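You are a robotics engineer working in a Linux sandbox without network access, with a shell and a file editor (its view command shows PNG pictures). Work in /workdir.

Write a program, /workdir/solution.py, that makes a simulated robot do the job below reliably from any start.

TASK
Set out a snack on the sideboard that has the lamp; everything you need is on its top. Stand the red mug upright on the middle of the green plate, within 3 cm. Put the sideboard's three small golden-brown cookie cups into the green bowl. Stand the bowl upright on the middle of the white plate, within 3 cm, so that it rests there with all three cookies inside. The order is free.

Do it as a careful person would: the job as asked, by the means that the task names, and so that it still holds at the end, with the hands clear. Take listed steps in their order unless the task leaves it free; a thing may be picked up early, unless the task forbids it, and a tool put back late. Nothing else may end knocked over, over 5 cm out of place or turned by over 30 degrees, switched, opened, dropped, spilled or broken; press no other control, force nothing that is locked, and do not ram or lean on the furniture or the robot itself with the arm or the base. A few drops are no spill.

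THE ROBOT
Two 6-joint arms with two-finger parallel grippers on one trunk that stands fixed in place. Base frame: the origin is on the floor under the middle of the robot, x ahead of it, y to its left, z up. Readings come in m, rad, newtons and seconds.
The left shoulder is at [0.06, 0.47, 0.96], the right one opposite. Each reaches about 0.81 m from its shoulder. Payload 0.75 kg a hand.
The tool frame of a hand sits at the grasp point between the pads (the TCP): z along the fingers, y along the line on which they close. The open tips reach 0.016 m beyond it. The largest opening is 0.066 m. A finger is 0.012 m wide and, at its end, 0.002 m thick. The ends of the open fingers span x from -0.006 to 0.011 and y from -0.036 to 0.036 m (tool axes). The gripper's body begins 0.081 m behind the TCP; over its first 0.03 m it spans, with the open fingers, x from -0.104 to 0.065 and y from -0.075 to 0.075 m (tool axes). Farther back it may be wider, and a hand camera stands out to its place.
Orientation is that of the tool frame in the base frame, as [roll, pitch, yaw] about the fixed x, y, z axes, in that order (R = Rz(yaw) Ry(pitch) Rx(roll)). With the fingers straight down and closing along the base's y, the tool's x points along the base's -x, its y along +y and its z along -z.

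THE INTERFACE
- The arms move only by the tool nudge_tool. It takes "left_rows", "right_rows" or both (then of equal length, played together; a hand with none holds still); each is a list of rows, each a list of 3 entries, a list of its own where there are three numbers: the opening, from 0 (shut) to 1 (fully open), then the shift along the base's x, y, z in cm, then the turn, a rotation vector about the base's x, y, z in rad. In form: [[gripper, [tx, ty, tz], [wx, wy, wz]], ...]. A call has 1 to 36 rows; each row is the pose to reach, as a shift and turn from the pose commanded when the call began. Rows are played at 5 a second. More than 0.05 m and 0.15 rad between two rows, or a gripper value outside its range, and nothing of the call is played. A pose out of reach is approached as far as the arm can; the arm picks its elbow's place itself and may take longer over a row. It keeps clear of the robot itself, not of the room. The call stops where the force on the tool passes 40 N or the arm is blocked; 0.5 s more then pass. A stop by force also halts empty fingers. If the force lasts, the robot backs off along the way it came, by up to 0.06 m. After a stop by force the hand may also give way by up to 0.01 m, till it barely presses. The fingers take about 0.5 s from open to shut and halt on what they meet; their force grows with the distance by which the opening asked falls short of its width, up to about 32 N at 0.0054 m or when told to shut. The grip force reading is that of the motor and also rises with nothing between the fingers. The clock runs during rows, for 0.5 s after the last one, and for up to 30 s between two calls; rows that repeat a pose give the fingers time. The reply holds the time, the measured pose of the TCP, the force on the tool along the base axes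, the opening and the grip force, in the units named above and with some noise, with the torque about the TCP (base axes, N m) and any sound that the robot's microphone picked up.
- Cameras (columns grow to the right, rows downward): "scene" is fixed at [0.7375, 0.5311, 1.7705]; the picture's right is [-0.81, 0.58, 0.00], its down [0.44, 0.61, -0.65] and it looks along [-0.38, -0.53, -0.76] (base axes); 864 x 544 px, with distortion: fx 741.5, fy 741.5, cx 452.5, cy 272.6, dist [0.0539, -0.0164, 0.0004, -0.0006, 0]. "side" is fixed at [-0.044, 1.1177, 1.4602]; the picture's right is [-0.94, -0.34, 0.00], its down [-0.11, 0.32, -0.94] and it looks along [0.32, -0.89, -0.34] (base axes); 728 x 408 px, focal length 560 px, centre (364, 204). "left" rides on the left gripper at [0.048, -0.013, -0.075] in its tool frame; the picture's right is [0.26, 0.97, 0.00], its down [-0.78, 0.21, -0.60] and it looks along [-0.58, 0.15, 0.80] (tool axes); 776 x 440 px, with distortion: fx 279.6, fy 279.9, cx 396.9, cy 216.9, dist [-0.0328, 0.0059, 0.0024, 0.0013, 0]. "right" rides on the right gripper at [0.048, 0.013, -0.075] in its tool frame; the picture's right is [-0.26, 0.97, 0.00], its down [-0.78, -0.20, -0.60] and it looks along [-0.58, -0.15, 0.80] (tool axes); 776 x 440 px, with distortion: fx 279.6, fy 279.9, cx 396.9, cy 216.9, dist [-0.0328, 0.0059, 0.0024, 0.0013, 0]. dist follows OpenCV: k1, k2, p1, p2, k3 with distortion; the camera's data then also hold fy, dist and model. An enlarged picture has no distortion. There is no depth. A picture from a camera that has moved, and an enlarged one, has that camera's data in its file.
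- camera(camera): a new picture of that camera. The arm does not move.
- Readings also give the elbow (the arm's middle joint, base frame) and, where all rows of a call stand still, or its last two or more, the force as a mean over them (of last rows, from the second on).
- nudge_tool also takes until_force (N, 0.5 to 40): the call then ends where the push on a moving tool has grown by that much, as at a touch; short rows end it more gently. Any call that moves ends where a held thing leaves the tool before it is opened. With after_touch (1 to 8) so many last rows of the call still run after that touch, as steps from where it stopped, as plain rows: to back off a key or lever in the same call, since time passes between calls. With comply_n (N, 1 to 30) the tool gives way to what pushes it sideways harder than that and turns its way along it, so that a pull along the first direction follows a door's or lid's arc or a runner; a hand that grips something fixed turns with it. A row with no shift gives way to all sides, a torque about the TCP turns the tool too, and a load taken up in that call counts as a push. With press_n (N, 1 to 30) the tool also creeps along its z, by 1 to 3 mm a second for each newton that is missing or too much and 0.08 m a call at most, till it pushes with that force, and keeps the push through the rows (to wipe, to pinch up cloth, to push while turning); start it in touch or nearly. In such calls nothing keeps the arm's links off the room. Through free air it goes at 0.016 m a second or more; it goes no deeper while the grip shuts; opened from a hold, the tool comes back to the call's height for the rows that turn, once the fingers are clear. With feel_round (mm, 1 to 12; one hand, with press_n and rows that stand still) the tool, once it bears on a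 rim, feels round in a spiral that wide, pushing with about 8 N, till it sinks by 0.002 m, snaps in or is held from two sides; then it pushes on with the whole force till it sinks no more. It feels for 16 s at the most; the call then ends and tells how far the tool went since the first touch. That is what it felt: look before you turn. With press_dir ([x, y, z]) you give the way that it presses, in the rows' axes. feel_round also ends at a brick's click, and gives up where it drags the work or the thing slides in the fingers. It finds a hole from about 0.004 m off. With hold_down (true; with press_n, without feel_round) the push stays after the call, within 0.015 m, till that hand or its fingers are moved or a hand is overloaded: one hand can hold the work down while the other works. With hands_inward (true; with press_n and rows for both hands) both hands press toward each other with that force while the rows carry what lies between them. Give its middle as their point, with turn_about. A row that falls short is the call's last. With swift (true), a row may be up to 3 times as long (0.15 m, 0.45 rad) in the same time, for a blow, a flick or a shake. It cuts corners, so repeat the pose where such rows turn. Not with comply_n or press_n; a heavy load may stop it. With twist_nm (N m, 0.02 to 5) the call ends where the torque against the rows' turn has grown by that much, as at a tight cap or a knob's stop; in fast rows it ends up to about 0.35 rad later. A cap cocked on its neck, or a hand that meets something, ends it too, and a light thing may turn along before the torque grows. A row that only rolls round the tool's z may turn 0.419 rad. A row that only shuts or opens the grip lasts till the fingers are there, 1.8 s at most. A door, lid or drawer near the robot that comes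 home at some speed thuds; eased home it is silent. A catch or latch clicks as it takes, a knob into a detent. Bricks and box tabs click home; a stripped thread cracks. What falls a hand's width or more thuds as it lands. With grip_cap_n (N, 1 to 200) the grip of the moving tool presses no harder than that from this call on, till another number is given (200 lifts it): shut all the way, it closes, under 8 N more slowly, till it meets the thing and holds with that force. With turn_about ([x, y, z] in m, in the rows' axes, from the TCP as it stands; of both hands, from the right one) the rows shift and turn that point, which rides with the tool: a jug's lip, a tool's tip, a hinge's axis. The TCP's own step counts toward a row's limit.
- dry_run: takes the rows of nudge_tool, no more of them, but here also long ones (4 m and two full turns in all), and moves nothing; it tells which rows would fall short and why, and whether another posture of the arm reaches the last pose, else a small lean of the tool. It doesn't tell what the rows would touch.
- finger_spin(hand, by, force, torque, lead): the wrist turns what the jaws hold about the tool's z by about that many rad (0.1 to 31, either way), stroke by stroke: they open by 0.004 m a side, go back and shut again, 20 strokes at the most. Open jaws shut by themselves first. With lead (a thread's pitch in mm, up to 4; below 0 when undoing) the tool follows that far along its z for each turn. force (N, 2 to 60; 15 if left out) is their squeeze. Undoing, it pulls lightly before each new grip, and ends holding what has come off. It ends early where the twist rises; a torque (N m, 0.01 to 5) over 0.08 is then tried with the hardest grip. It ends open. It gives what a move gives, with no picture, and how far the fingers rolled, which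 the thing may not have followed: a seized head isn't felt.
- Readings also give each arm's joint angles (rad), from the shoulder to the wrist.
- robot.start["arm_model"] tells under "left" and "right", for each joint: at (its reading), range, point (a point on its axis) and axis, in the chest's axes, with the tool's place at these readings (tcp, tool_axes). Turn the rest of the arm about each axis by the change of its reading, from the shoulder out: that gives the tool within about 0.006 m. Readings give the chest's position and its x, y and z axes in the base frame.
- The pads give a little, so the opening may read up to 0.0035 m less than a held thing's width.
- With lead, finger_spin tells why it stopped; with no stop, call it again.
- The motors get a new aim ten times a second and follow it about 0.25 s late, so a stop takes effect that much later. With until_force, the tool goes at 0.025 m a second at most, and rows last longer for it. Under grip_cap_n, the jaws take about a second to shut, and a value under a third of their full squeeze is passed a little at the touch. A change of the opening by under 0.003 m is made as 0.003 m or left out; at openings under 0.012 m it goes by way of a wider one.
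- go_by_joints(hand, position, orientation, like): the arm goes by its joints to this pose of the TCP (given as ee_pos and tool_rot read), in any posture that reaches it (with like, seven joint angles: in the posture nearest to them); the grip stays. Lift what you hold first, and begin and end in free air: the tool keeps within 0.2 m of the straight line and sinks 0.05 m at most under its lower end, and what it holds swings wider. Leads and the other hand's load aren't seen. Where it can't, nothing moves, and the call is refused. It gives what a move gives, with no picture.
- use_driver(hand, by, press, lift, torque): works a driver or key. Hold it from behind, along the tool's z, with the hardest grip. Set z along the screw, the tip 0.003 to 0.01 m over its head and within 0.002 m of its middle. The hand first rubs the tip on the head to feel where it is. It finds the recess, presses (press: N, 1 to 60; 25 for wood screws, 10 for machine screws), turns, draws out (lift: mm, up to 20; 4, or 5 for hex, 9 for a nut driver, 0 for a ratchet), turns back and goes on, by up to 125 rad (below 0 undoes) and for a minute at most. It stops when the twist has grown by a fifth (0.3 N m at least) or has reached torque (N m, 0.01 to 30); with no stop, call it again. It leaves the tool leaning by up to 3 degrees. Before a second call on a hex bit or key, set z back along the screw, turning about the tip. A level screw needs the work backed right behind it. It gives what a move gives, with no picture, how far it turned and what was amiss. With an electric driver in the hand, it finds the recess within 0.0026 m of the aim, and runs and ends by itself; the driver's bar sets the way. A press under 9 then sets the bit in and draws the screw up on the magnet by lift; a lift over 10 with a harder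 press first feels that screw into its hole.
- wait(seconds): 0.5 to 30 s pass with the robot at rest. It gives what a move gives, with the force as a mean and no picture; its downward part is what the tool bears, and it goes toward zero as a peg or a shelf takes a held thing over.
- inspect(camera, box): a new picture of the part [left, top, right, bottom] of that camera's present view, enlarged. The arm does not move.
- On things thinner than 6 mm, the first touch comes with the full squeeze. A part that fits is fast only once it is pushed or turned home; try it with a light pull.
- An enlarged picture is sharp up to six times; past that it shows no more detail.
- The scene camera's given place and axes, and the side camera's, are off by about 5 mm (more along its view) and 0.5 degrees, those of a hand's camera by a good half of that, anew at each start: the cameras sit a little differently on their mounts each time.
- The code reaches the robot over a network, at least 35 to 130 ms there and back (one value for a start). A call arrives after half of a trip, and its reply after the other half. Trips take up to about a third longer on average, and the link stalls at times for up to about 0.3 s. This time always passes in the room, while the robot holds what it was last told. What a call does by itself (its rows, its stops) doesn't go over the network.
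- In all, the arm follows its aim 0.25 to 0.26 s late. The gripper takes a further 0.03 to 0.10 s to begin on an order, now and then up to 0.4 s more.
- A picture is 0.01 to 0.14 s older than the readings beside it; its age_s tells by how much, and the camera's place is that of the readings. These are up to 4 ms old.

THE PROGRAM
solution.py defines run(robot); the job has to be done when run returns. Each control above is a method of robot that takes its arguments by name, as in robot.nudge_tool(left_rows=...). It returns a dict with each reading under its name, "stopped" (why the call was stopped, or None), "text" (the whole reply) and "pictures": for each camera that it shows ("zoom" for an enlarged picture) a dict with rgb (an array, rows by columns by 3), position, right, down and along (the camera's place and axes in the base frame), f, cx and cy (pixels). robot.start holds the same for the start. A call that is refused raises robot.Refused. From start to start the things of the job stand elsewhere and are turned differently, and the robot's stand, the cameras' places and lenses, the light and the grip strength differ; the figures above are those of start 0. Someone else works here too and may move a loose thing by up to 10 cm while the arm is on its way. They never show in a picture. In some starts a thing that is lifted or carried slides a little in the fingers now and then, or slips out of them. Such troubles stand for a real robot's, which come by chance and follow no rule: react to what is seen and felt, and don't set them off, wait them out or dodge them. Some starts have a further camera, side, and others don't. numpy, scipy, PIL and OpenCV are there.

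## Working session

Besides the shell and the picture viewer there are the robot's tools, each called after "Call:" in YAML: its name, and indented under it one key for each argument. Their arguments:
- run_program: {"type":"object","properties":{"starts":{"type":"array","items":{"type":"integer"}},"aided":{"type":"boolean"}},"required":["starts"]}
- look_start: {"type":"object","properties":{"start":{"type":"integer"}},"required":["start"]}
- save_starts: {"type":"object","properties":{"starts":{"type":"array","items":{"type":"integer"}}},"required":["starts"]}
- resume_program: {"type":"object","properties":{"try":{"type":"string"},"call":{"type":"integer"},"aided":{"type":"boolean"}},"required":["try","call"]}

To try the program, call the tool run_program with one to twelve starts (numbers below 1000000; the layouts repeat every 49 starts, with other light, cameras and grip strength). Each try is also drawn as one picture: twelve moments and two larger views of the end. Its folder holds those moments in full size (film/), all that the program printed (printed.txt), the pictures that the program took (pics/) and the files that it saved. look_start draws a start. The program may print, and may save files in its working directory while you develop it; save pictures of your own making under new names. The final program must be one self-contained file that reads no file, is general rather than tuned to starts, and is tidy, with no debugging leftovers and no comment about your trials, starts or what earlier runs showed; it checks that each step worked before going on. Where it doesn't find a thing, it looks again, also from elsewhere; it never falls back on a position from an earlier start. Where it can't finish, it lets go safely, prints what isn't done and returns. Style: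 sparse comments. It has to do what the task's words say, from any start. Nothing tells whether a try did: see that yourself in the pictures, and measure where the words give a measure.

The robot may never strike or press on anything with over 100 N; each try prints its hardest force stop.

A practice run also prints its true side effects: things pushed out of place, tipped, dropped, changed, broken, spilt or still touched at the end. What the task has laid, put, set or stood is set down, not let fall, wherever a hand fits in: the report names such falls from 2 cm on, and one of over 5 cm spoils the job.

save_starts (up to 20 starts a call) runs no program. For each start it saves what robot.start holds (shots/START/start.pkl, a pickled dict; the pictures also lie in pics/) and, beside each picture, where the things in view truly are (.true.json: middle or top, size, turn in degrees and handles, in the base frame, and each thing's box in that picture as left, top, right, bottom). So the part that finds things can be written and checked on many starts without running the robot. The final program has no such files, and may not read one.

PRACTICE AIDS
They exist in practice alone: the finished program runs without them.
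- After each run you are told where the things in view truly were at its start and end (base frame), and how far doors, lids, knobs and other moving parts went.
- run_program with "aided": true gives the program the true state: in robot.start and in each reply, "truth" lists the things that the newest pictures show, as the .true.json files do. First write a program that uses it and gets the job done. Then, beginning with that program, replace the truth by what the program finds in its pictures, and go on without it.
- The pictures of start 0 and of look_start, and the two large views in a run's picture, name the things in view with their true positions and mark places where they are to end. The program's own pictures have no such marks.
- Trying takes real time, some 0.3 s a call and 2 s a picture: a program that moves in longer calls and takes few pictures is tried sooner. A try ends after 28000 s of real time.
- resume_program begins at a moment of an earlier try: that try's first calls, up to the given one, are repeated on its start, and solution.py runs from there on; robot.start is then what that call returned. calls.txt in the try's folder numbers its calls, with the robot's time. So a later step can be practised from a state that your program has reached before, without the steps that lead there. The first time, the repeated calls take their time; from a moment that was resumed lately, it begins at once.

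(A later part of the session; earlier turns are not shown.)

View /workdir/dev/t.png

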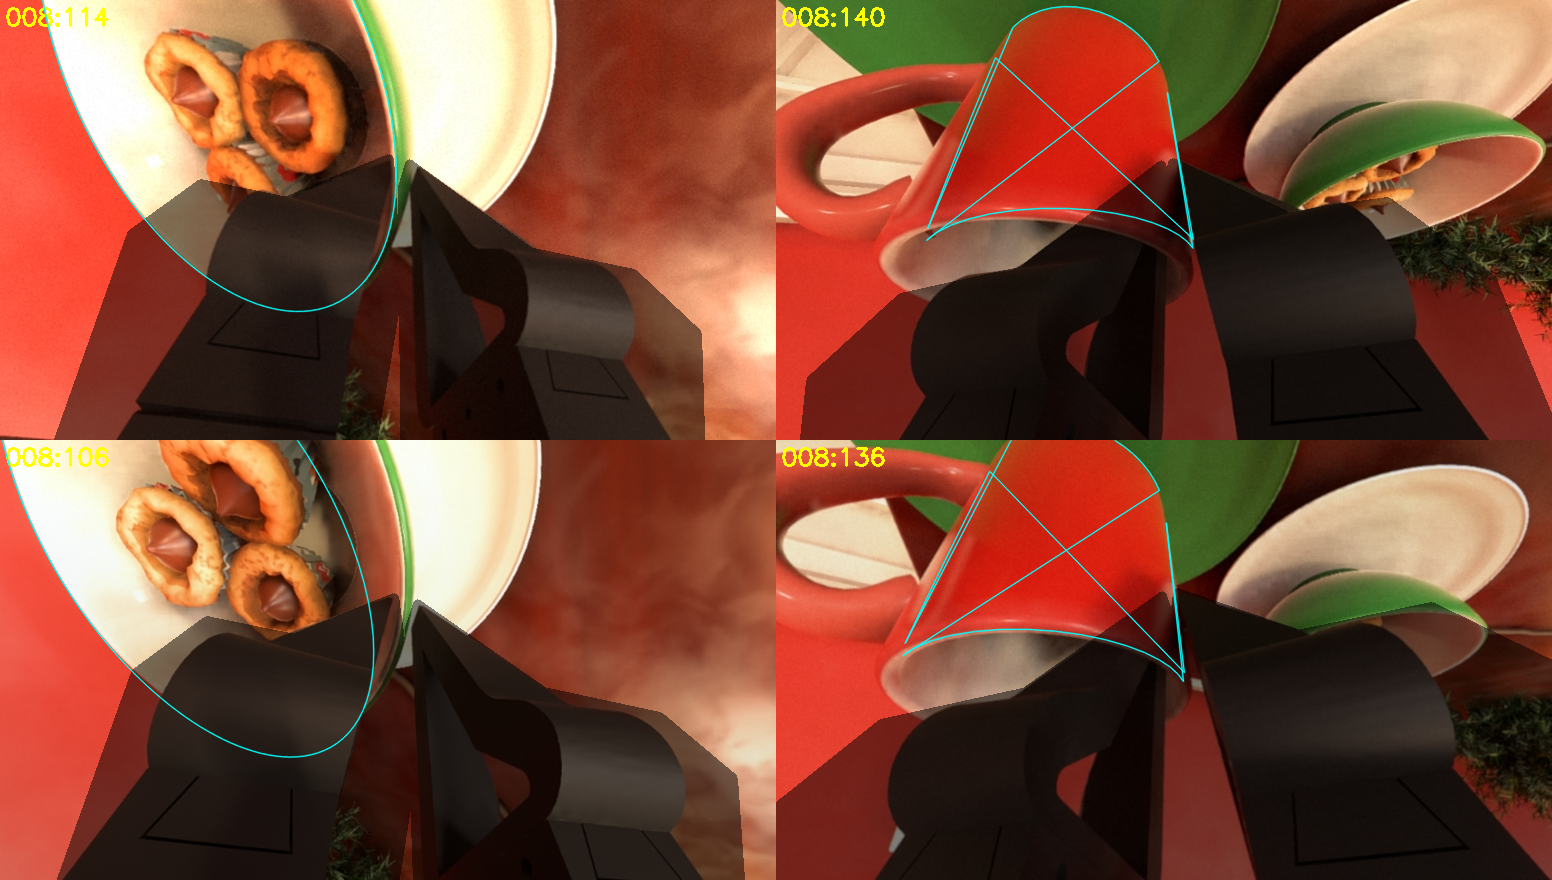

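```bash
cd /workdir && ls && wc -l src/*.py dev/*.py && cat build.sh && cat src/a_head.py src/b_see.py
```

```text
build.sh
dev
pics
runs
shots
solution.py
src
start0
   87 src/a_head.py
  332 src/b_see.py
  213 src/c_move.py
  353 src/d_job.py
   23 dev/an1.py
   30 dev/an2.py
   25 dev/ck.py
   21 dev/data.py
   11 dev/dbg.py
   22 dev/kin.py
   48 dev/lib.py
   23 dev/ov.py
   19 dev/reg.py
   15 dev/sheet.py
   13 dev/show.py
   19 dev/slides.py
    5 dev/t1.py
   12 dev/t10.py
   11 dev/t11.py
   25 dev/t12.py
   15 dev/t13.py
   18 dev/t14.py
   14 dev/t2.py
   11 dev/t3.py
   18 dev/t4.py
   27 dev/t5.py
   10 dev/t6.py
   10 dev/t7.py
    8 dev/t8.py
   19 dev/t9.py
    9 dev/t_cam.py
   17 dev/t_geo.py
   14 dev/t_mount.py
   19 dev/t_mount2.py
   39 dev/t_mount3.py
    9 dev/t_mug.py
   13 dev/t_scene.py
    9 dev/tile.py
   78 dev/wrap.py
 1664 total
#!/bin/sh
cd /workdir; cat src/*.py > solution.py
[ "$1" = dev ] && cat dev/wrap.py >> solution.py
python3 -c "import ast;ast.parse(open('/workdir/solution.py').read())" && wc -l solution.py
"""Sets out the snack: cookie cups into the bowl, the bowl onto the white plate, the mug onto the green one."""
import itertools

import cv2
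import numpy as np
from scipy.optimize import least_squares
from scipy.spatial.transform import Rotation

UP = np.array([0.0, 0.0, 1.0])
TOP = 0.9  # height of the sideboard
AREA = np.array([[0.24, -0.42], [0.80, 0.58]])  # the part of the top that is searched
PLATE_FLOOR = 0.006
PLATES = {"bowl": "white", "mug": "green"}
NAMES = {"green": "green plate", "white": "white plate", "bowl": "bowl", "mug": "mug", "cookie": "cookie"}
HANDLE = np.array([[0.052, 0.014], [0.062, 0.015], [0.070, 0.022], [0.073, 0.033], [0.072, 0.044],
                   [0.068, 0.055], [0.061, 0.065], [0.052, 0.073]])  # from the mug's axis, below its rim

# kind: radius of the edge that is seen, its height, the picture feature that falls across it, outer radius
RIMS = {
    "green": (0.100, 0.019, "green", 0.100),
    "white": (0.100, 0.020, "pale", 0.100),
    "bowl": (0.074, 0.068, "pale", 0.075),
    "mug": (0.039, 0.094, "red", 0.039),
    "cookie": (0.0245, 0.024, "light", 0.024),
}
EDGE_STEP = {"green": 0.25, "pale": 0.55, "light": 0.45, "finger": 0.5, "red": 0.35}

# A finger in tool axes, y counted outward from its pad: the outline near its tip, and its two bulky parts.
FINGER_OUTLINE = np.array([[0.0204, 0.0193, -0.0355], [0.0099, -0.0007, 0.0143],
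                           [0.0001, -0.0008, 0.0139], [-0.0218, 0.0049, -0.05]])
FINGER_PARTS = (
    np.vstack([FINGER_OUTLINE, [[0.021, 0.0, -0.04], [-0.026, 0.006, -0.066], [0.0, 0.028, -0.066]]]),
    np.array([[x, y, z] for x, z in ((0.021, -0.037), (0.03, -0.048), (0.031, -0.058), (0.02, -0.07), (0.0, -0.066))
              for y in (0.002, 0.025)]),
)

UPPER_ARM, FOREARM, HAND = 0.3059, 0.300, 0.1997
STRETCH = 0.57  # farthest that the wrist is taken from the shoulder
WIDEST = 0.066
PAD = np.array([0.003, 0.0, 0.0])  # middle of the pads, tool axes
GIVE = np.array([0.006, 0.0069, 0.0055])  # rad that waist, shoulder and elbow trail for each N m
SAG = np.array([0.0, -0.013, 0.0])
DRAG = np.array([[-0.65, 0.65], [-2.1, 3.7], [-1.5, 1.8]])  # N m read while a joint slides forward, backward
CLEAR_HEIGHT = TOP + 0.14
LOOKOUTS = (("left", 0.30, 0.20), ("left", 0.42, 0.12), ("left", 0.45, 0.30), ("left", 0.30, 0.34),
            ("left", 0.28, 0.05), ("right", 0.28, -0.22), ("right", 0.42, -0.15))


class Trouble(Exception):
    """A step did not work out."""


def unit(v):
    return v / np.maximum(np.linalg.norm(v, axis=-1, keepdims=True), 1e-9)


def heading(angle):
    angle = np.asarray(angle, float)
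    return np.stack([np.cos(angle), np.sin(angle), 0 * angle], -1)


def bearing(v):
    return np.arctan2(v[1], v[0])


def wrap(angle):
    return (angle + np.pi) % (2 * np.pi) - np.pi


def turn(rotvec):
    return Rotation.from_rotvec(rotvec).as_matrix()


def apart(a, b):
    return np.linalg.norm((np.asarray(a) - np.asarray(b))[..., :2], axis=-1)


def at_height(p, z):
    return np.array([p[0], p[1], z])


def spokes(n):
    return heading(np.arange(n) * 2 * np.pi / n)


def on_finger(points, side, gap):
    return (points + [0, gap / 2, 0]) * [1, side, 1]


# ---------------------------------------------------------------- seeing

class View:
    """One picture with its camera; what the robot's own body hides reads as NaN."""

    def __init__(self, picture, shift=0.0):
        self.origin = np.asarray(picture["position"], float) + shift
        self.axes = np.array([picture["right"], picture["down"], picture["along"]], float)
        self.focal = np.array([picture["f"], picture.get("fy", picture["f"])])
        self.centre = np.array([picture["cx"], picture["cy"]])
        self.dist = picture.get("dist")
        self.rgb = cv2.GaussianBlur(np.asarray(picture["rgb"], np.float32), (0, 0), 0.7)
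        self.hidden = np.zeros(self.rgb.shape[:2], np.uint8)
        self.maps = {}

    def project(self, points):
        q = (points - self.origin) @ self.axes.T
        xy = q[..., :2] / np.maximum(q[..., 2:], 1e-3)
        if self.dist is not None:
            k1, k2, p1, p2, k3 = self.dist
            x, y = np.clip(xy[..., 0], -2, 2), np.clip(xy[..., 1], -2, 2)
            r2 = np.minimum(x * x + y * y, 4.0)
            xy = xy * (1 + r2 * (k1 + r2 * (k2 + r2 * k3)))[..., None] + np.stack(
                [2 * p1 * x * y + p2 * (r2 + 2 * x * x), p1 * (r2 + 2 * y * y) + 2 * p2 * x * y], -1)
        return np.clip(xy * self.focal + self.centre, -9000, 9000)

    def pixels(self, length, point):
        return length * self.focal[0] / max((point - self.origin) @ self.axes[2], 0.03)

    def at_level(self, point, z):
        return point + (self.origin - point) * (z - point[..., 2:]) / (self.origin[2] - point[..., 2:])

    def hide_hull(self, points):
        hull = cv2.convexHull(self.project(points).astype(np.int32))
        cv2.fillConvexPoly(self.hidden, hull, 1)
        cv2.polylines(self.hidden, [hull], True, 1, 7)
        self.maps.clear()

    def hide_balls(self, centres, radius):
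        for centre in centres:
            if (centre - self.origin) @ self.axes[2] > 0.1:
                u, v = self.project(centre).astype(int)
                cv2.circle(self.hidden, (int(u), int(v)), int(self.pixels(radius, centre)), 1, -1)
        self.maps.clear()

    def feature(self, name):
        if name not in self.maps:
            r, g, b = cv2.split(self.rgb)
            grey = (g + 6) / (r + 12)
            if name == "pale":
                value = np.log(b * ramp((b + 5) / (r + 5), 0.2, 0.42) + 25)
            elif name == "blue":
                value = np.log(b + 25)
            elif name == "light":
                value = np.log(g + 25)
            elif name == "green":
                value = (g - r) / (g + r + 12)
            elif name == "red":
                value = np.log((r + 8) / (g + 8))
            elif name == "gold":
                value = np.clip((g - b) / (g + 25) / 0.3, 0, 1) * ramp(grey, 0.4, 0.5) * ramp(grey, 1.15, 1.0)
            elif name == "glow":
                value = np.log(np.maximum(r - 1.2 * g, 0) + 25)
            else:
                value = ramp(grey, 0.4, 0.58) * ramp(grey, 1.2, 1.05) * ramp(g, 140, 100)
            self.maps[name] = np.where(self.hidden, np.nan, value).astype(np.float32)
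        return self.maps[name]

    def read_pixels(self, name, uv):
        flat = uv.reshape(-1, 2).astype(np.float32)
        padded = np.concatenate([flat, np.zeros((-len(flat) % 1024, 2), np.float32)]).reshape(-1, 1024, 2)
        values = cv2.remap(self.feature(name), padded, None, cv2.INTER_LINEAR, borderValue=np.nan)
        return values.ravel()[:len(flat)].reshape(uv.shape[:-1])

    def read(self, name, points):
        return self.read_pixels(name, self.project(points))

    def contrast(self, name, inner, outer, least_seen=0.5):
        """Share of the point pairs (last axis) across which the feature falls."""
        fall = np.clip((self.read(name, inner) - self.read(name, outer)) / EDGE_STEP[name], -0.5, 1)
        return mean_seen(fall, least_seen)


def ramp(value, zero, one):
    return np.clip((value - zero) / (one - zero), 0, 1)


def mean_seen(values, least_seen=0.01):
    seen = np.isfinite(values).sum(-1)
    return np.nansum(values, -1) / np.maximum(seen, least_seen * values.shape[-1])


def grid(low, high, step, z):
    x, y = np.meshgrid(np.arange(low[0], high[0], step), np.arange(low[1], high[1], step), indexing="ij")
    return np.stack([x, y, np.full_like(x, z)], -1)


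def peaks(score, cells, least, most=8, spacing=0.025):
    smooth = cv2.GaussianBlur(score.astype(np.float32), (0, 0), 0.8)
    for _ in range(most):
        i = np.unravel_index(np.argmax(smooth), smooth.shape)
        if score[i] < least or smooth[i] < 0:
            return
        yield float(score[i]), cells[i]
        smooth[apart(cells, cells[i]) < spacing] = -1


def fit_edges(view, name, model, start, spread, reach, slack=2.0):
    """Fits model(x) -> (edge points, tangents, points inside) to edges; gives x and the share of edge confirmed."""
    x = np.array(start, float)
    for width in np.maximum([reach, reach / 2, reach / 4, 0], 1.5 * slack):
        points, tangents, inside = model(x)
        uv = view.project(points)
        normal = unit(view.project(points + 0.001 * tangents) - uv)[:, ::-1] * [1, -1]
        normal *= np.sign(np.sum(normal * (uv - view.project(inside)), 1))[:, None]
        steps = np.arange(-width - 2, width + 2.01, 0.5)
        profile = view.read_pixels(name, uv[:, None] + steps[:, None] * normal[:, None])
        fall = (profile[:, :-8] - profile[:, 8:]) / EDGE_STEP[name]
        offsets = steps[4:-4]
        seen = np.isfinite(fall[:, len(offsets) // 2])
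        if name == "pale":
            seen &= ~(profile[:, [0, -1]].min(1) > np.log(150))
        fall = np.nan_to_num(fall)
        best = np.argmax(fall * (1 - 0.4 * (offsets / width) ** 2), 1)
        good = fall[np.arange(len(best)), best] > 0.4
        if good.sum() < 8:
            return x, 0.0
        edge = (uv + offsets[best][:, None] * normal)[good]

        def misfit(y):
            return np.sum((view.project(model(y)[0][good]) - edge) * normal[good], 1)

        def residuals(y):
            error = misfit(y)
            soft = max(slack / 2, width / 4)
            return np.r_[0.4 * np.sign(error) * np.sqrt(np.log1p((error / soft) ** 2)), (y - start) / spread]

        x = least_squares(residuals, x, x_scale=spread, max_nfev=25).x
    return x, float(np.sum(np.abs(misfit(x)) < slack) / max(np.sum(seen | good), 0.3 * len(seen)))


class Thing:
    """A round thing by its rim: middle, axis and how surely it was seen."""

    def __init__(self, kind, rim, axis=UP, trust=1.0):
        self.kind, self.rim, self.axis, self.trust = kind, np.array(rim, float), np.array(axis, float), trust
        self.radius = RIMS[kind][3]
        self.scene = None  # its rim as the scene camera alone placed it

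    @property
    def middle(self):
        return (self.rim + self.foot) / 2

    @property
    def top(self):
        return max(self.rim[2], self.foot[2]) + self.radius * np.sin(self.tilt) + 0.018 * (self.kind == "cookie")

    @property
    def foot(self):
        return self.rim - RIMS[self.kind][1] * self.axis

    @property
    def tilt(self):
        return np.arccos(np.clip(self.axis[2], -1, 1))

    def hull(self):
        ring = outline("bowl", np.zeros(3), self.axis, np.ones(3))[0][::4] * self.radius / RIMS["bowl"][0]
        if self.kind == "cookie":
            return np.vstack([self.foot + 0.8 * ring, self.rim + ring, self.rim + ring + 0.014 * UP])
        if self.kind == "bowl":
            return np.vstack([self.rim + ring, self.middle + 0.87 * ring, self.foot + 0.5 * ring])
        return np.vstack([self.rim + ring, self.foot + ring])


def outline(kind, rim, axis, eye):
    """Edge points, tangents and inner points of a thing: its rim, or the mug's red wall as seen from eye."""
    radius, height = RIMS[kind][:2]
    ahead = unit(np.cross(axis, np.cross(eye - rim, axis)))
    aside = np.cross(axis, ahead)
    if kind == "cookie":
        ahead = np.cross(aside, unit(eye - rim))
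    if kind != "mug":
        ring = spokes(48 if kind == "cookie" else 96)[:, :2]
        return rim + radius * ring @ [ahead, aside], ring @ [aside, -ahead], rim
    limb = np.arccos(min(radius / ((eye - rim) @ ahead + 1e-9), 0.9))
    arc, flank = np.linspace(-0.85, 0.85, 16) * limb, np.full(12, limb)
    ring = heading(np.r_[arc, 0.9 * arc, flank, -flank])[:, :2]
    depth = np.r_[np.zeros(16), np.full(16, height - 0.003), np.tile(np.linspace(0.006, height - 0.012, 12), 2)]
    tangents = np.vstack([ring[:32] @ [aside, -ahead], np.tile(axis, (24, 1))])
    points = rim + radius * ring @ [ahead, aside] - depth[:, None] * axis
    return points, tangents, points + 0.005 * np.vstack(
        [np.tile(-axis, (16, 1)), np.tile(axis, (16, 1)), -ring[32:] @ [ahead, aside]])


def fit_rim(view, guess, reach=0.008, lift=0.0005, tilt=0.003):
    """Refines a thing on its outline; lift and tilt tell how far its height and axis may be off."""
    start = np.r_[guess.rim, 0, 0]
    hinges = np.linalg.svd(guess.axis[None])[2][1:]

    def axis(x):
        return unit(guess.axis + x[3:] @ hinges)

    x, trust = fit_edges(view, RIMS[guess.kind][2], lambda x: outline(guess.kind, x[:3], axis(x), view.origin), start,
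                         np.array([0.05, 0.05, lift, tilt, tilt]), np.clip(view.pixels(reach, guess.rim), 4, 40),
                         max(2.0, view.pixels(0.003 if guess.kind == "cookie" else 0.001, guess.rim)))
    return Thing(guess.kind, x[:3], axis(x), trust)


def facing(view, middles, count):
    """Unit rings that face the camera."""
    ray = unit(view.origin - middles)[..., None, :]
    aside = unit(np.cross(UP, ray))
    ring = spokes(count)
    return ring[:, :1] * aside + ring[:, 1:2] * np.cross(ray, aside)


def looks_like(view, thing):
    """Whether the colours of a thing are those of its kind."""
    if thing.kind == "mug":
        return True
    if thing.kind == "cookie":
        face = thing.rim + np.concatenate([size * facing(view, thing.rim, 24) for size in (0.006, 0.012, 0.018)])
        return mean_seen(view.read("gold", face)) > 0.15 and np.nanstd(view.read("light", face)) > 0.1
    edge = outline(thing.kind, thing.rim, thing.axis, view.origin)[0] - thing.rim
    inside = thing.rim + 0.88 * edge
    tint = mean_seen(view.read("green", inside))
    if thing.kind == "green":
        return tint > -0.02 and np.nanmedian(np.abs(np.diff(view.read("light", inside[::4]))).tolist() + [0]) < 0.15
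    lip = view.read("green", thing.rim + np.linspace(0.94, 1.1, 9)[:, None, None] * edge).max(0)
    return -0.3 < tint < 0.08 and (thing.kind == "white" or mean_seen(ramp(lip - tint, 0.03, 0.08)) > 0.2)


def mug_score(view, rims, axis=UP):
    """How well a red wall of the mug's size shows under each of these rims."""
    radius, height = RIMS["mug"][:2]
    ahead = unit(np.cross(axis, np.cross(view.origin - rims, axis)))[..., None, :]
    aside, rims = np.cross(axis, ahead), rims[..., None, :]
    angles = np.linspace(-1.1, 1.1, 7)[:, None]
    arc = rims + radius * (np.cos(angles) * ahead + np.sin(angles) * aside)
    spine = rims - np.linspace(0.012, height - 0.015, 4)[:, None] * axis
    top = view.contrast("red", arc - 0.008 * axis, arc + 0.008 * axis)
    foot = view.contrast("red", arc - (height - 0.014) * axis, arc - (height + 0.007) * axis)
    left, right = (view.contrast("red", spine + 0.034 * way, spine + 0.046 * way) for way in (aside, -aside))
    wall = np.concatenate([arc - share * height * axis for share in (0.25, 0.5, 0.75)], -2)
    edges = 0.35 * top + 0.15 * (foot + left + right) + 0.2 * np.minimum(left, right)
    return edges * mean_seen(ramp(view.read("red", wall), 0.7, 1.2), 0.5)


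def find_rims(view, kind, box=AREA, floor=TOP, least=0.3):
    """Upright things of one kind within a box, the clearest first."""
    radius, height, name, _ = RIMS[kind]
    cells = grid(box[0], box[1], 0.005 if kind == "mug" else 0.004, floor + height)
    middles = cells[..., None, :]
    if kind == "mug":
        score = mug_score(view, cells)
    elif kind == "cookie":
        out, ring, crown = facing(view, cells, 20), spokes(20), middles + 0.009 * UP
        ball = view.contrast(name, middles + 0.018 * out, middles + 0.031 * out)
        crust = view.contrast(name, crown + 0.019 * ring, crown + 0.027 * ring)
        hollow = view.contrast(name, crown + 0.018 * ring, crown + 0.006 * ring)
        score = np.maximum(0.75 * ball, np.minimum(0.6 * crust + 0.4 * hollow, 2 * np.minimum(crust, hollow)))
    else:
        out = spokes(32)
        beyond = [view.read(name, middles + (radius + more) * out) for more in (0.004, 0.002, 0.0)[:3 if kind == "bowl" else 1]]
        fall = view.read(name, middles + (radius - 0.004) * out) - np.min(beyond, 0)
        score = mean_seen(np.clip(fall / EDGE_STEP[name], -0.5, 1), 0.5)
    return [Thing(kind, cell, UP, value) for value, cell in peaks(score, cells, least)]


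def best_fit(view, thing, within, levelled=False):
    """The thing as this view shows it near its place, or None; levelled, it is set at its expected height."""
    ray = view.origin - thing.rim
    slack = 0.002 + 0.03 * np.hypot(*ray[:2]) + 0.015 * abs(ray[2])
    box = np.array([thing.rim[:2] - within, thing.rim[:2] + within])
    least, tilt = (0.75, 0.003) if thing.kind == "cookie" else (0.55, 0.05)
    lifts = np.arange(-2, 3) * slack if ray[2] < 0.4 and thing.kind != "cookie" else [0]
    guesses = [guess for lift in lifts for guess in find_rims(view, thing.kind, box, thing.foot[2] + lift)[:3]]
    guesses.sort(key=lambda guess: apart(guess.rim, thing.rim) - guess.trust)
    fits = []
    for guess, reach in [(thing, 0.008), (thing, 0.016)] + [(guess, 0.008) for guess in guesses[:4]]:
        fit = fit_rim(view, Thing(thing.kind, guess.rim, thing.axis), reach, slack, tilt)
        if fit.trust > least and abs(fit.rim[2] - thing.rim[2]) < 0.004 + 3 * slack and looks_like(view, fit):
            if levelled:
                fit.rim = view.at_level(fit.rim, thing.rim[2])
            if apart(fit.rim, thing.rim) < 1.3 * within:
                fits.append(fit)
    return max(fits, key=lambda fit: fit.trust - 2 * apart(fit.rim, thing.rim), default=None)


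def handle_votes(view, mug):
    """For each way round an upright mug, how much this view speaks for a handle there."""
    view.hide_hull(mug.hull())
    bow = mug.rim + HANDLE[:, :1] * spokes(48)[:, None] - HANDLE[:, 1:] * UP
    across = 0.011 * unit(np.cross(np.gradient(bow, axis=1), bow - view.origin))
    ridge = view.read("glow", bow) - np.fmax(view.read("glow", bow + across), view.read("glow", bow - across))
    votes = np.nansum(np.clip(ridge / 0.3, 0, 1) - 0.3, 1) / len(HANDLE)
    return (np.roll(votes, 1) + 2 * votes + np.roll(votes, -1)) / 4


def contents(view, bowl):
    """The spots in the bowl, from its middle, that show the cookies' rough surface."""
    spots = grid([-0.07, -0.07], [0.07, 0.07], 0.001, -0.026)
    points = bowl.rim + spots
    pale = np.where(apart(view.at_level(points, bowl.rim[2]), bowl.rim) < 0.068, view.read("blue", points), np.nan)
    rough = np.abs(np.nan_to_num(pale - cv2.GaussianBlur(pale, (7, 7), 2)))
    rough = (cv2.GaussianBlur(rough, (0, 0), 2.5) > 0.025).astype(np.uint8)
    rough = cv2.erode(cv2.morphologyEx(rough, cv2.MORPH_CLOSE, np.ones((9, 9))), np.ones((7, 7)))
    return spots[::4, ::4][rough[::4, ::4] > 0]


def mount_error(view, position, frame, gap):
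    """Where a hand's camera truly sits against its reading (tool axes), from the fingers' outlines."""
    points, tangents, inside = [], [], []
    for side in (-1, 1):
        corners = on_finger(FINGER_OUTLINE, side, gap)
        for a, b, shares in ((1, 0, np.linspace(0.06, 0.8, 14)), (1, 2, np.linspace(0.25, 0.75, 5)),
                             (2, 3, np.linspace(0.06, 0.9, 14))):
            points.append(corners[a] + shares[:, None] * (corners[b] - corners[a]))
            tangents.append(np.tile(unit(corners[b] - corners[a]), (len(shares), 1)))
            inside.append(np.tile(corners.mean(0), (len(shares), 1)))
    points, tangents, inside = (np.concatenate(part) @ frame.T for part in (points, tangents, inside))
    points, inside = points + position, inside + position
    across = unit(np.cross(tangents, points - view.origin))
    across *= np.sign(np.sum(across * (inside - points), 1))[:, None]
    span = np.arange(-0.014, 0.0141, 0.0014)
    shifts = np.stack(np.meshgrid(span, span, span), -1).reshape(-1, 1, 3) @ frame.T
    score = view.contrast("finger", points - shifts + 0.0012 * across, points - shifts - 0.0012 * across)
    shift, trust = fit_edges(view, "finger", lambda x: (points - x, tangents, inside - x),
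                             shifts[np.argmax(score), 0], np.full(3, 0.01), 5)
    return frame.T @ shift, trust
```

```bash
cd /workdir && cat src/c_move.py && cat dev/wrap.py
```

```text
# ---------------------------------------------------------------- moving

def hand_frame(yaw, tilt, roll=0.0):
    """Tool axes with the fingers leaning by tilt from straight down toward yaw."""
    return Rotation.from_euler("ZYZ", [yaw, -tilt, roll]).as_matrix() @ np.diag([-1.0, 1.0, -1.0])


def rotation_vector(matrix):
    return Rotation.from_matrix(matrix).as_rotvec()


def hand_points(gap):
    """Outermost points of the fingers and the gripper's body, tool axes."""
    finger = np.array([[x, y, z] for xs, y, z in (((0.0, 0.01), 0.002, 0.015), ((-0.008, 0.015), 0.011, -0.008),
                                                  ((-0.017, 0.02), 0.023, -0.036), ((-0.025, 0.03), 0.028, -0.058))
                       for x in xs])
    body = [[x, y, -0.081] for x, half in ((-0.104, 0.03), (-0.03, 0.075), (0.03, 0.075), (0.068, 0.035))
            for y in (-half, 0, half)]
    return np.vstack([on_finger(finger, -1, gap), on_finger(finger, 1, gap), body, [[0.06, 0, -0.065]]])


def clearance(points, things):
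    """Least distance from these points to the things, taken as upright cylinders."""
    gaps = [np.maximum(apart(points, thing.middle) - thing.radius, points[:, 2] - thing.top).min() for thing in things]
    return min(gaps, default=1.0)


class Arm:
    def __init__(self, robot, name):
        self.robot, self.name, self.reply = robot, name, robot.start
        self.shoulder = np.add(robot.start["chest position"], robot.start["arm_model"][name]["point"][1])
        self.opening = 1.0
        self.load, self.held_gap, self.taken = 0.0, 0.0, None
        self.mount, self.mount_trust = np.zeros(3), 0.0

    def reading(self, key):
        return np.asarray(self.reply[f"{self.name}_{key}"], float)

    @property
    def position(self):
        return self.reading("ee_pos")

    @property
    def frame(self):
        return Rotation.from_euler("xyz", self.reading("tool_rot")).as_matrix()

    @property
    def gap(self):
        return float(self.reading("finger_gap"))

    def toward(self, point):
        return bearing(point - self.shoulder)

    def stretch(self, position, frame):
        return np.linalg.norm(position - HAND * frame[:, 2] - self.shoulder)

    def eased(self, position, frame):
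        """The frame, leaning outward as far as it takes to bring the position within easy reach."""
        for lean in np.arange(0, 0.9, 0.01):
            leaning = turn(lean * heading(self.toward(position) - np.pi / 2)) @ frame
            if self.stretch(position, leaning) <= STRETCH or leaning[2, 2] > -0.5:
                break
        return leaning

    def least_tilt(self, position):
        return np.arccos(np.clip(-self.eased(position, hand_frame(self.toward(position), 0))[2, 2], -1, 1))

    def posture(self, position, frame):
        """Angles, axes and pivots of waist, shoulder and elbow."""
        reach = position - HAND * frame[:, 2] - self.shoulder
        span = min(np.linalg.norm(reach), UPPER_ARM + FOREARM - 0.001)
        yaw = bearing(reach)
        rise = np.arctan2(reach[2], np.hypot(*reach[:2]))
        rise += np.arccos((UPPER_ARM ** 2 + span ** 2 - FOREARM ** 2) / (2 * UPPER_ARM * span))
        bend = np.arccos((span ** 2 - UPPER_ARM ** 2 - FOREARM ** 2) / (2 * UPPER_ARM * FOREARM))
        elbow = self.shoulder + UPPER_ARM * (np.cos(rise) * heading(yaw) + np.sin(rise) * UP)
        hinge = heading(yaw + np.pi / 2)
        return np.array([yaw, -rise, bend]), np.array([UP, hinge, hinge]), np.array([self.shoulder] * 2 + [elbow])

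    def torques(self):
        _, axes, pivots = self.posture(self.position, self.frame)
        wrist = self.position - HAND * self.frame[:, 2]
        return np.cross(axes, wrist - pivots) @ self.reading("contact_force") + axes @ self.reading("torque")

    def play(self, shifts, twists=None, **options):
        twists = np.zeros((len(shifts), 3)) if twists is None else twists
        rows = [[float(self.opening), (100 * shift).tolist(), twist.tolist()] for shift, twist in zip(shifts, twists)]
        self.reply = self.robot.nudge_tool(**{f"{self.name}_rows": rows}, **options)
        return not self.reply["stopped"]

    def between(self, position, frame, shares):
        """Poses along the straight way there; the hand turns relative to the waist."""
        first, last = self.position, np.asarray(position)
        local = turn(-self.toward(first) * UP) @ self.frame
        swing = rotation_vector(turn(-self.toward(last) * UP) @ frame @ local.T)
        places = [first + share * (last - first) for share in shares]
        return [(place, turn(self.toward(place) * UP) @ turn(share * swing) @ local)
                for place, share in zip(places, shares)]

    def follow(self, poses):
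        """Plays the poses, each led by what the joints' friction will hold back."""
        torque = self.torques()
        angles = self.posture(self.position, self.frame)[0]
        aims, frames = [], []
        for place, frame in [(self.position, self.frame)] + poses:
            reached, axes, pivots = self.posture(place, frame)
            levers = np.cross(axes, place - pivots)
            low, high = DRAG.T - self.load * levers[:, 2]
            pulled = torque - np.clip(8 * (reached - angles) / GIVE, -3, 3)
            torque, angles = np.clip(pulled, np.minimum(low, torque), np.maximum(high, torque)), reached
            lead = SAG - GIVE * torque
            aims.append(place + lead @ levers)
            frames.append(turn(lead @ axes) @ frame)
        return self.play(np.array(aims[1:]) - aims[0], rotation_vector(np.array(frames[1:]) @ frames[0].T))

    def move(self, position, frame=None, speed=0.09):
        frame = self.eased(position, self.frame if frame is None else frame)
        stops = 0
        while True:
            swing = np.linalg.norm(rotation_vector(frame @ self.frame.T))
            count = max(3, int(np.ceil(max(np.linalg.norm(position - self.position) / (speed / 5), swing / 0.07))))
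            steps = np.linspace(0, 1, min(count, 36) + 1)[1:]
            shares = (steps - 0.4 * np.sin(2 * np.pi * steps) / (2 * np.pi)) * len(steps) / count
            arrived = self.follow(self.between(position, frame, shares))
            self.check_hold()
            stops += not arrived
            if stops > 1:
                raise Trouble(f"the {self.name} arm was stopped: {self.reply['stopped']}")
            if arrived and count <= 36:
                return

    def slide_in(self, position, frame):
        for _ in range(2):
            self.move(position, frame, 0.04)
            short = np.linalg.norm(position - self.position)
            if short > 0.014:
                raise Trouble(f"something is in the way of the {self.name} hand")
            if short < 0.005:
                return

    def travel(self, position, frame, height=CLEAR_HEIGHT):
        """Goes there, crossing no lower than height."""
        if self.position[2] < height - 0.012:
            self.move(at_height(self.position, height))
        if position[2] < height - 0.004:
            self.move(at_height(position, height), frame)
        self.move(position, frame)

    def grip(self, opening, cap=None):
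        self.opening = opening
        self.play(np.zeros((4 if opening == 0 else 2, 3)), **({} if cap is None else {"grip_cap_n": cap}))

    def take(self, thing, cap, widths, weight):
        """Shuts the fingers on a thing; gives its rim in tool axes."""
        self.grip(0, cap)
        self.held_gap, self.taken = self.gap, (self.position, self.frame)
        if not widths[0] < self.gap < widths[1]:
            raise Trouble(f"the fingers missed the {NAMES[thing.kind]}")
        self.load = weight
        return (thing.rim - self.position) @ self.frame

    def check_hold(self):
        if self.load and self.gap < 0.45 * self.held_gap:
            self.load = 0.0
            raise Trouble(f"the {self.name} hand lost what it held")

    def release(self):
        self.load, self.taken = 0.0, None
        self.grip(0.88 if self.held_gap > 0.025 else 0.42)
        self.move(self.position - 0.055 * unit(self.frame[:, 2] - 0.2 * UP), speed=0.05)

    def put_back(self):
        if self.load:
            position, frame = self.taken
            self.travel(position + 0.02 * UP, frame, max(self.position[2], position[2] + 0.02))
            self.lower(position[2] - 0.004, 0.006)
        if self.taken:
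            self.release()

    def lower(self, floor, yielded):
        """Goes down to floor at most, till the arm has yielded so far to a support; tells whether it has."""
        owed = 0.0
        while self.position[2] > floor and owed < yielded:
            before = self.position[2]
            free = self.play(np.array([-0.004 * UP]))
            self.check_hold()
            if not free:
                return True
            owed = max(0.0, owed + 0.0035 - (before - self.position[2]))
        return owed >= yielded

    def hide(self, view, position, frame):
        elbow = self.posture(position, frame)[2][2]
        wrist = position - HAND * frame[:, 2]
        for a, b in ((self.shoulder, elbow), (elbow, wrist), (wrist, position - 0.1 * frame[:, 2])):
            view.hide_balls(np.linspace(a, b, 12), 0.045)
        points = position + hand_points(self.gap) @ frame.T
        view.hide_hull(points[:16])
        view.hide_hull(np.vstack([points[16:], points[16:] - 0.06 * frame[:, 2]]))

    def view(self):
        picture = self.robot.camera(camera=self.name)["pictures"][self.name]
        if self.mount_trust < 0.85 and not self.load:
            mount, trust = mount_error(View(picture), self.position, self.frame, self.gap)
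            if trust > max(self.mount_trust, 0.6):
                self.mount, self.mount_trust = mount, trust
        view = View(picture, self.frame @ self.mount)
        for side in (-1, 1):
            for part in FINGER_PARTS:
                view.hide_hull(self.position + on_finger(part, side, self.gap) @ self.frame.T)
        return view


# ================= dev logging
import pickle as _pk, time as _time, traceback as _tb
import builtins as _b
_OUT=open('log.txt','w')
def print(*a,**k):
    _b.print(*a,file=_OUT,flush=True)
    if a and not str(a[0]).startswith(' ') and 'SURVEY' not in str(a[0]): _b.print(f"@{_S['n']}",*[str(x)[:400] for x in a])
_LOG=[]; _S={'n':0,'T':None,'prev':{}, 't':0}
def _f(v,k=1000): return '['+' '.join(f'{x*k:.0f}' for x in np.ravel(v))+']'
def _true(kind,near=None):
    T=_S['T'] or []
    nm={'cookie':'cookie cup','bowl':'cereal bowl','mug':'mug'}.get(kind,'side plate'); o=[]
    for t in T:
        if t['name']!=nm: continue
        c=np.array(t['centre'],float)
        if kind=='mug' and t.get('handles'):
            h=np.array(t['handles'][0])-c; h[2]=0; c=c-0.019*unit(h)
        c[2]+={'cookie':0.004,'bowl':0.034,'mug':0.047}.get(kind,0.009); o.append((c,t['tilt']))
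    if near is not None and o: return min(o,key=lambda x:apart(x[0],near))
    return o
def _err(th):
    t=_true(th.kind,th.rim)
    return f"{th.kind}{_f(th.rim)} tr{th.trust:.2f} tl{np.degrees(th.tilt):.0f}"+(f" e{_f(th.rim-t[0])}/{t[1]}" if t else '')
class _Proxy:
    def __init__(s,r): s._r=r; s.start=r.start; s.Refused=r.Refused; _S['T']=r.start.get('truth')
    def __getattr__(s,name):
        fn=getattr(s._r,name)
        def call(**kw):
            r=fn(**kw); _S['n']+=1; _S['t']=r.get('time_s',_S['t'])
            if r.get('truth'):
                old=_S['T'] or []; _S['T']=r['truth']
                for t in r['truth']:
                    if t['name'] not in('cookie cup','cereal bowl','mug','side plate'): continue
                    same=[o for o in old if o['name']==t['name']]
                    if not same: continue
                    o=min(same,key=lambda o:np.linalg.norm(np.subtract(o['centre'],t['centre'])))
                    d=np.linalg.norm(np.subtract(o['centre'],t['centre']))
                    if d>0.006 or abs(o['tilt']-t['tilt'])>8: print(f"      ~{_S['n']} {t['name']} {_f(t['centre'])} tilt {t['tilt']} d{d*1000:.0f}")
            if r.get('stopped'): print(f"!!STOP",r['stopped'][:150])
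            for k in r:
                if 'sound' in k and r[k]: print(f"!!SOUND",r[k])
            _LOG.append((_S['n'],name,kw,{k:v for k,v in r.items() if k!='pictures'}))
            return r
        return call
def _wrap(cls,name,after):
    fn=getattr(cls,name)
    def w(self,*a,**k):
        o=fn(self,*a,**k); after(self,o,*a,**k); return o
    setattr(cls,name,w)
_wrap(Arm,'move',lambda s,o,p,*a,**k: print(f"   {_S['n']} {_S['t']:.0f}s {s.name[0]} mv{_f(p)} e{_f(s.position-p)} F{_f(s.reading('contact_force'),1)} g{s.gap*1000:.1f}"))
_wrap(Arm,'grip',lambda s,o,*a,**k: print(f"  {_S['n']} grip {a} g{s.gap*1000:.1f} f{s.reading('gripper_force')} at{_f(s.position)}"))
_wrap(Arm,'lower',lambda s,o,*a,**k: print(f"  {_S['n']} lower {_f(a)} {o} at{_f(s.position)}"))
def _viewlog(s,o,*a,**k): _LOG.append((_S['n'],'view',{},dict(hand=s.name,p=s.position,R=s.frame,gap=s.gap,mount=s.mount,mt=s.mount_trust,load=s.load)))
_wrap(Arm,'view',_viewlog)
_wrap(Job,'look_closely',lambda s,o,arm,*a,**k: print(f"  {_S['n']} look {_err(o)} mt{arm.mount_trust:.2f}"+(f" handle{_f(s.handle[:2],100)} v{s.votes.max():.2f}" if o.kind=='mug' else '')))
_wrap(Job,'survey',lambda s,o,*a,**k: print(f"{_S['n']} SURVEY bias{_f(s.bias[:2])} "+' | '.join(_err(t) for t in list(s.things.values())+s.cookies)))
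_wrap(Job,'look_into_bowl',lambda s,o,*a,**k: print(f"  {_S['n']} content {len(s.content)} filled {s.filled}"))
_bf=best_fit
def best_fit(view,g,within,levelled=False):
    o=_bf(view,g,within,levelled)
    _LOG.append((_S['n'],'fit',{},dict(kind=g.kind,guess=g.rim.copy(),axis=g.axis.copy(),within=within,levelled=levelled,origin=view.origin.copy(),hidden=np.packbits(view.hidden>0),out=None if o is None else (o.rim.copy(),o.axis.copy(),o.trust))))
    if levelled or o is None: print(f"  {_S['n']} fit {g.kind}{_f(g.rim)} ->",_err(o) if o else None)
    return o
_wrap(Job,'sight_held',lambda s,o,*a,**k: print(f"  held {_err(o[0])} foot{_f(o[0].foot)}"))
_wrap(Job,'search_cookies',lambda s,o,*a,**k: print(f"{_S['n']} SURVEY cookies "+' | '.join(_err(t) for t in s.cookies)))
_wrap(Job,'cookie_place',lambda s,o,yaw,*a,**k: print(f"  place ang {wrap(bearing(o[0])-yaw):.2f} swing {wrap(bearing(o[2][:,2])-yaw):.2f} crowd {s.crowding(o[0],0.02):.2f}"))
_wrap(Job,'stand_on_plate',lambda s,o,*a,**k: print(f"  handle {_f(s.handle,100)}"))
_run=run
def run(robot):
    t0=_time.time()
    try: _run(_Proxy(robot))
    except Exception: _tb.print_exc(); print('CRASH',_tb.format_exc()[-900:])
    finally:
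        import gzip as _gz
        _pk.dump(_LOG,_gz.open('log.pkl.gz','wb'))
    print(f"END {_S['n']} calls {_S['t']:.0f}s real {_time.time()-t0:.0f}")
```

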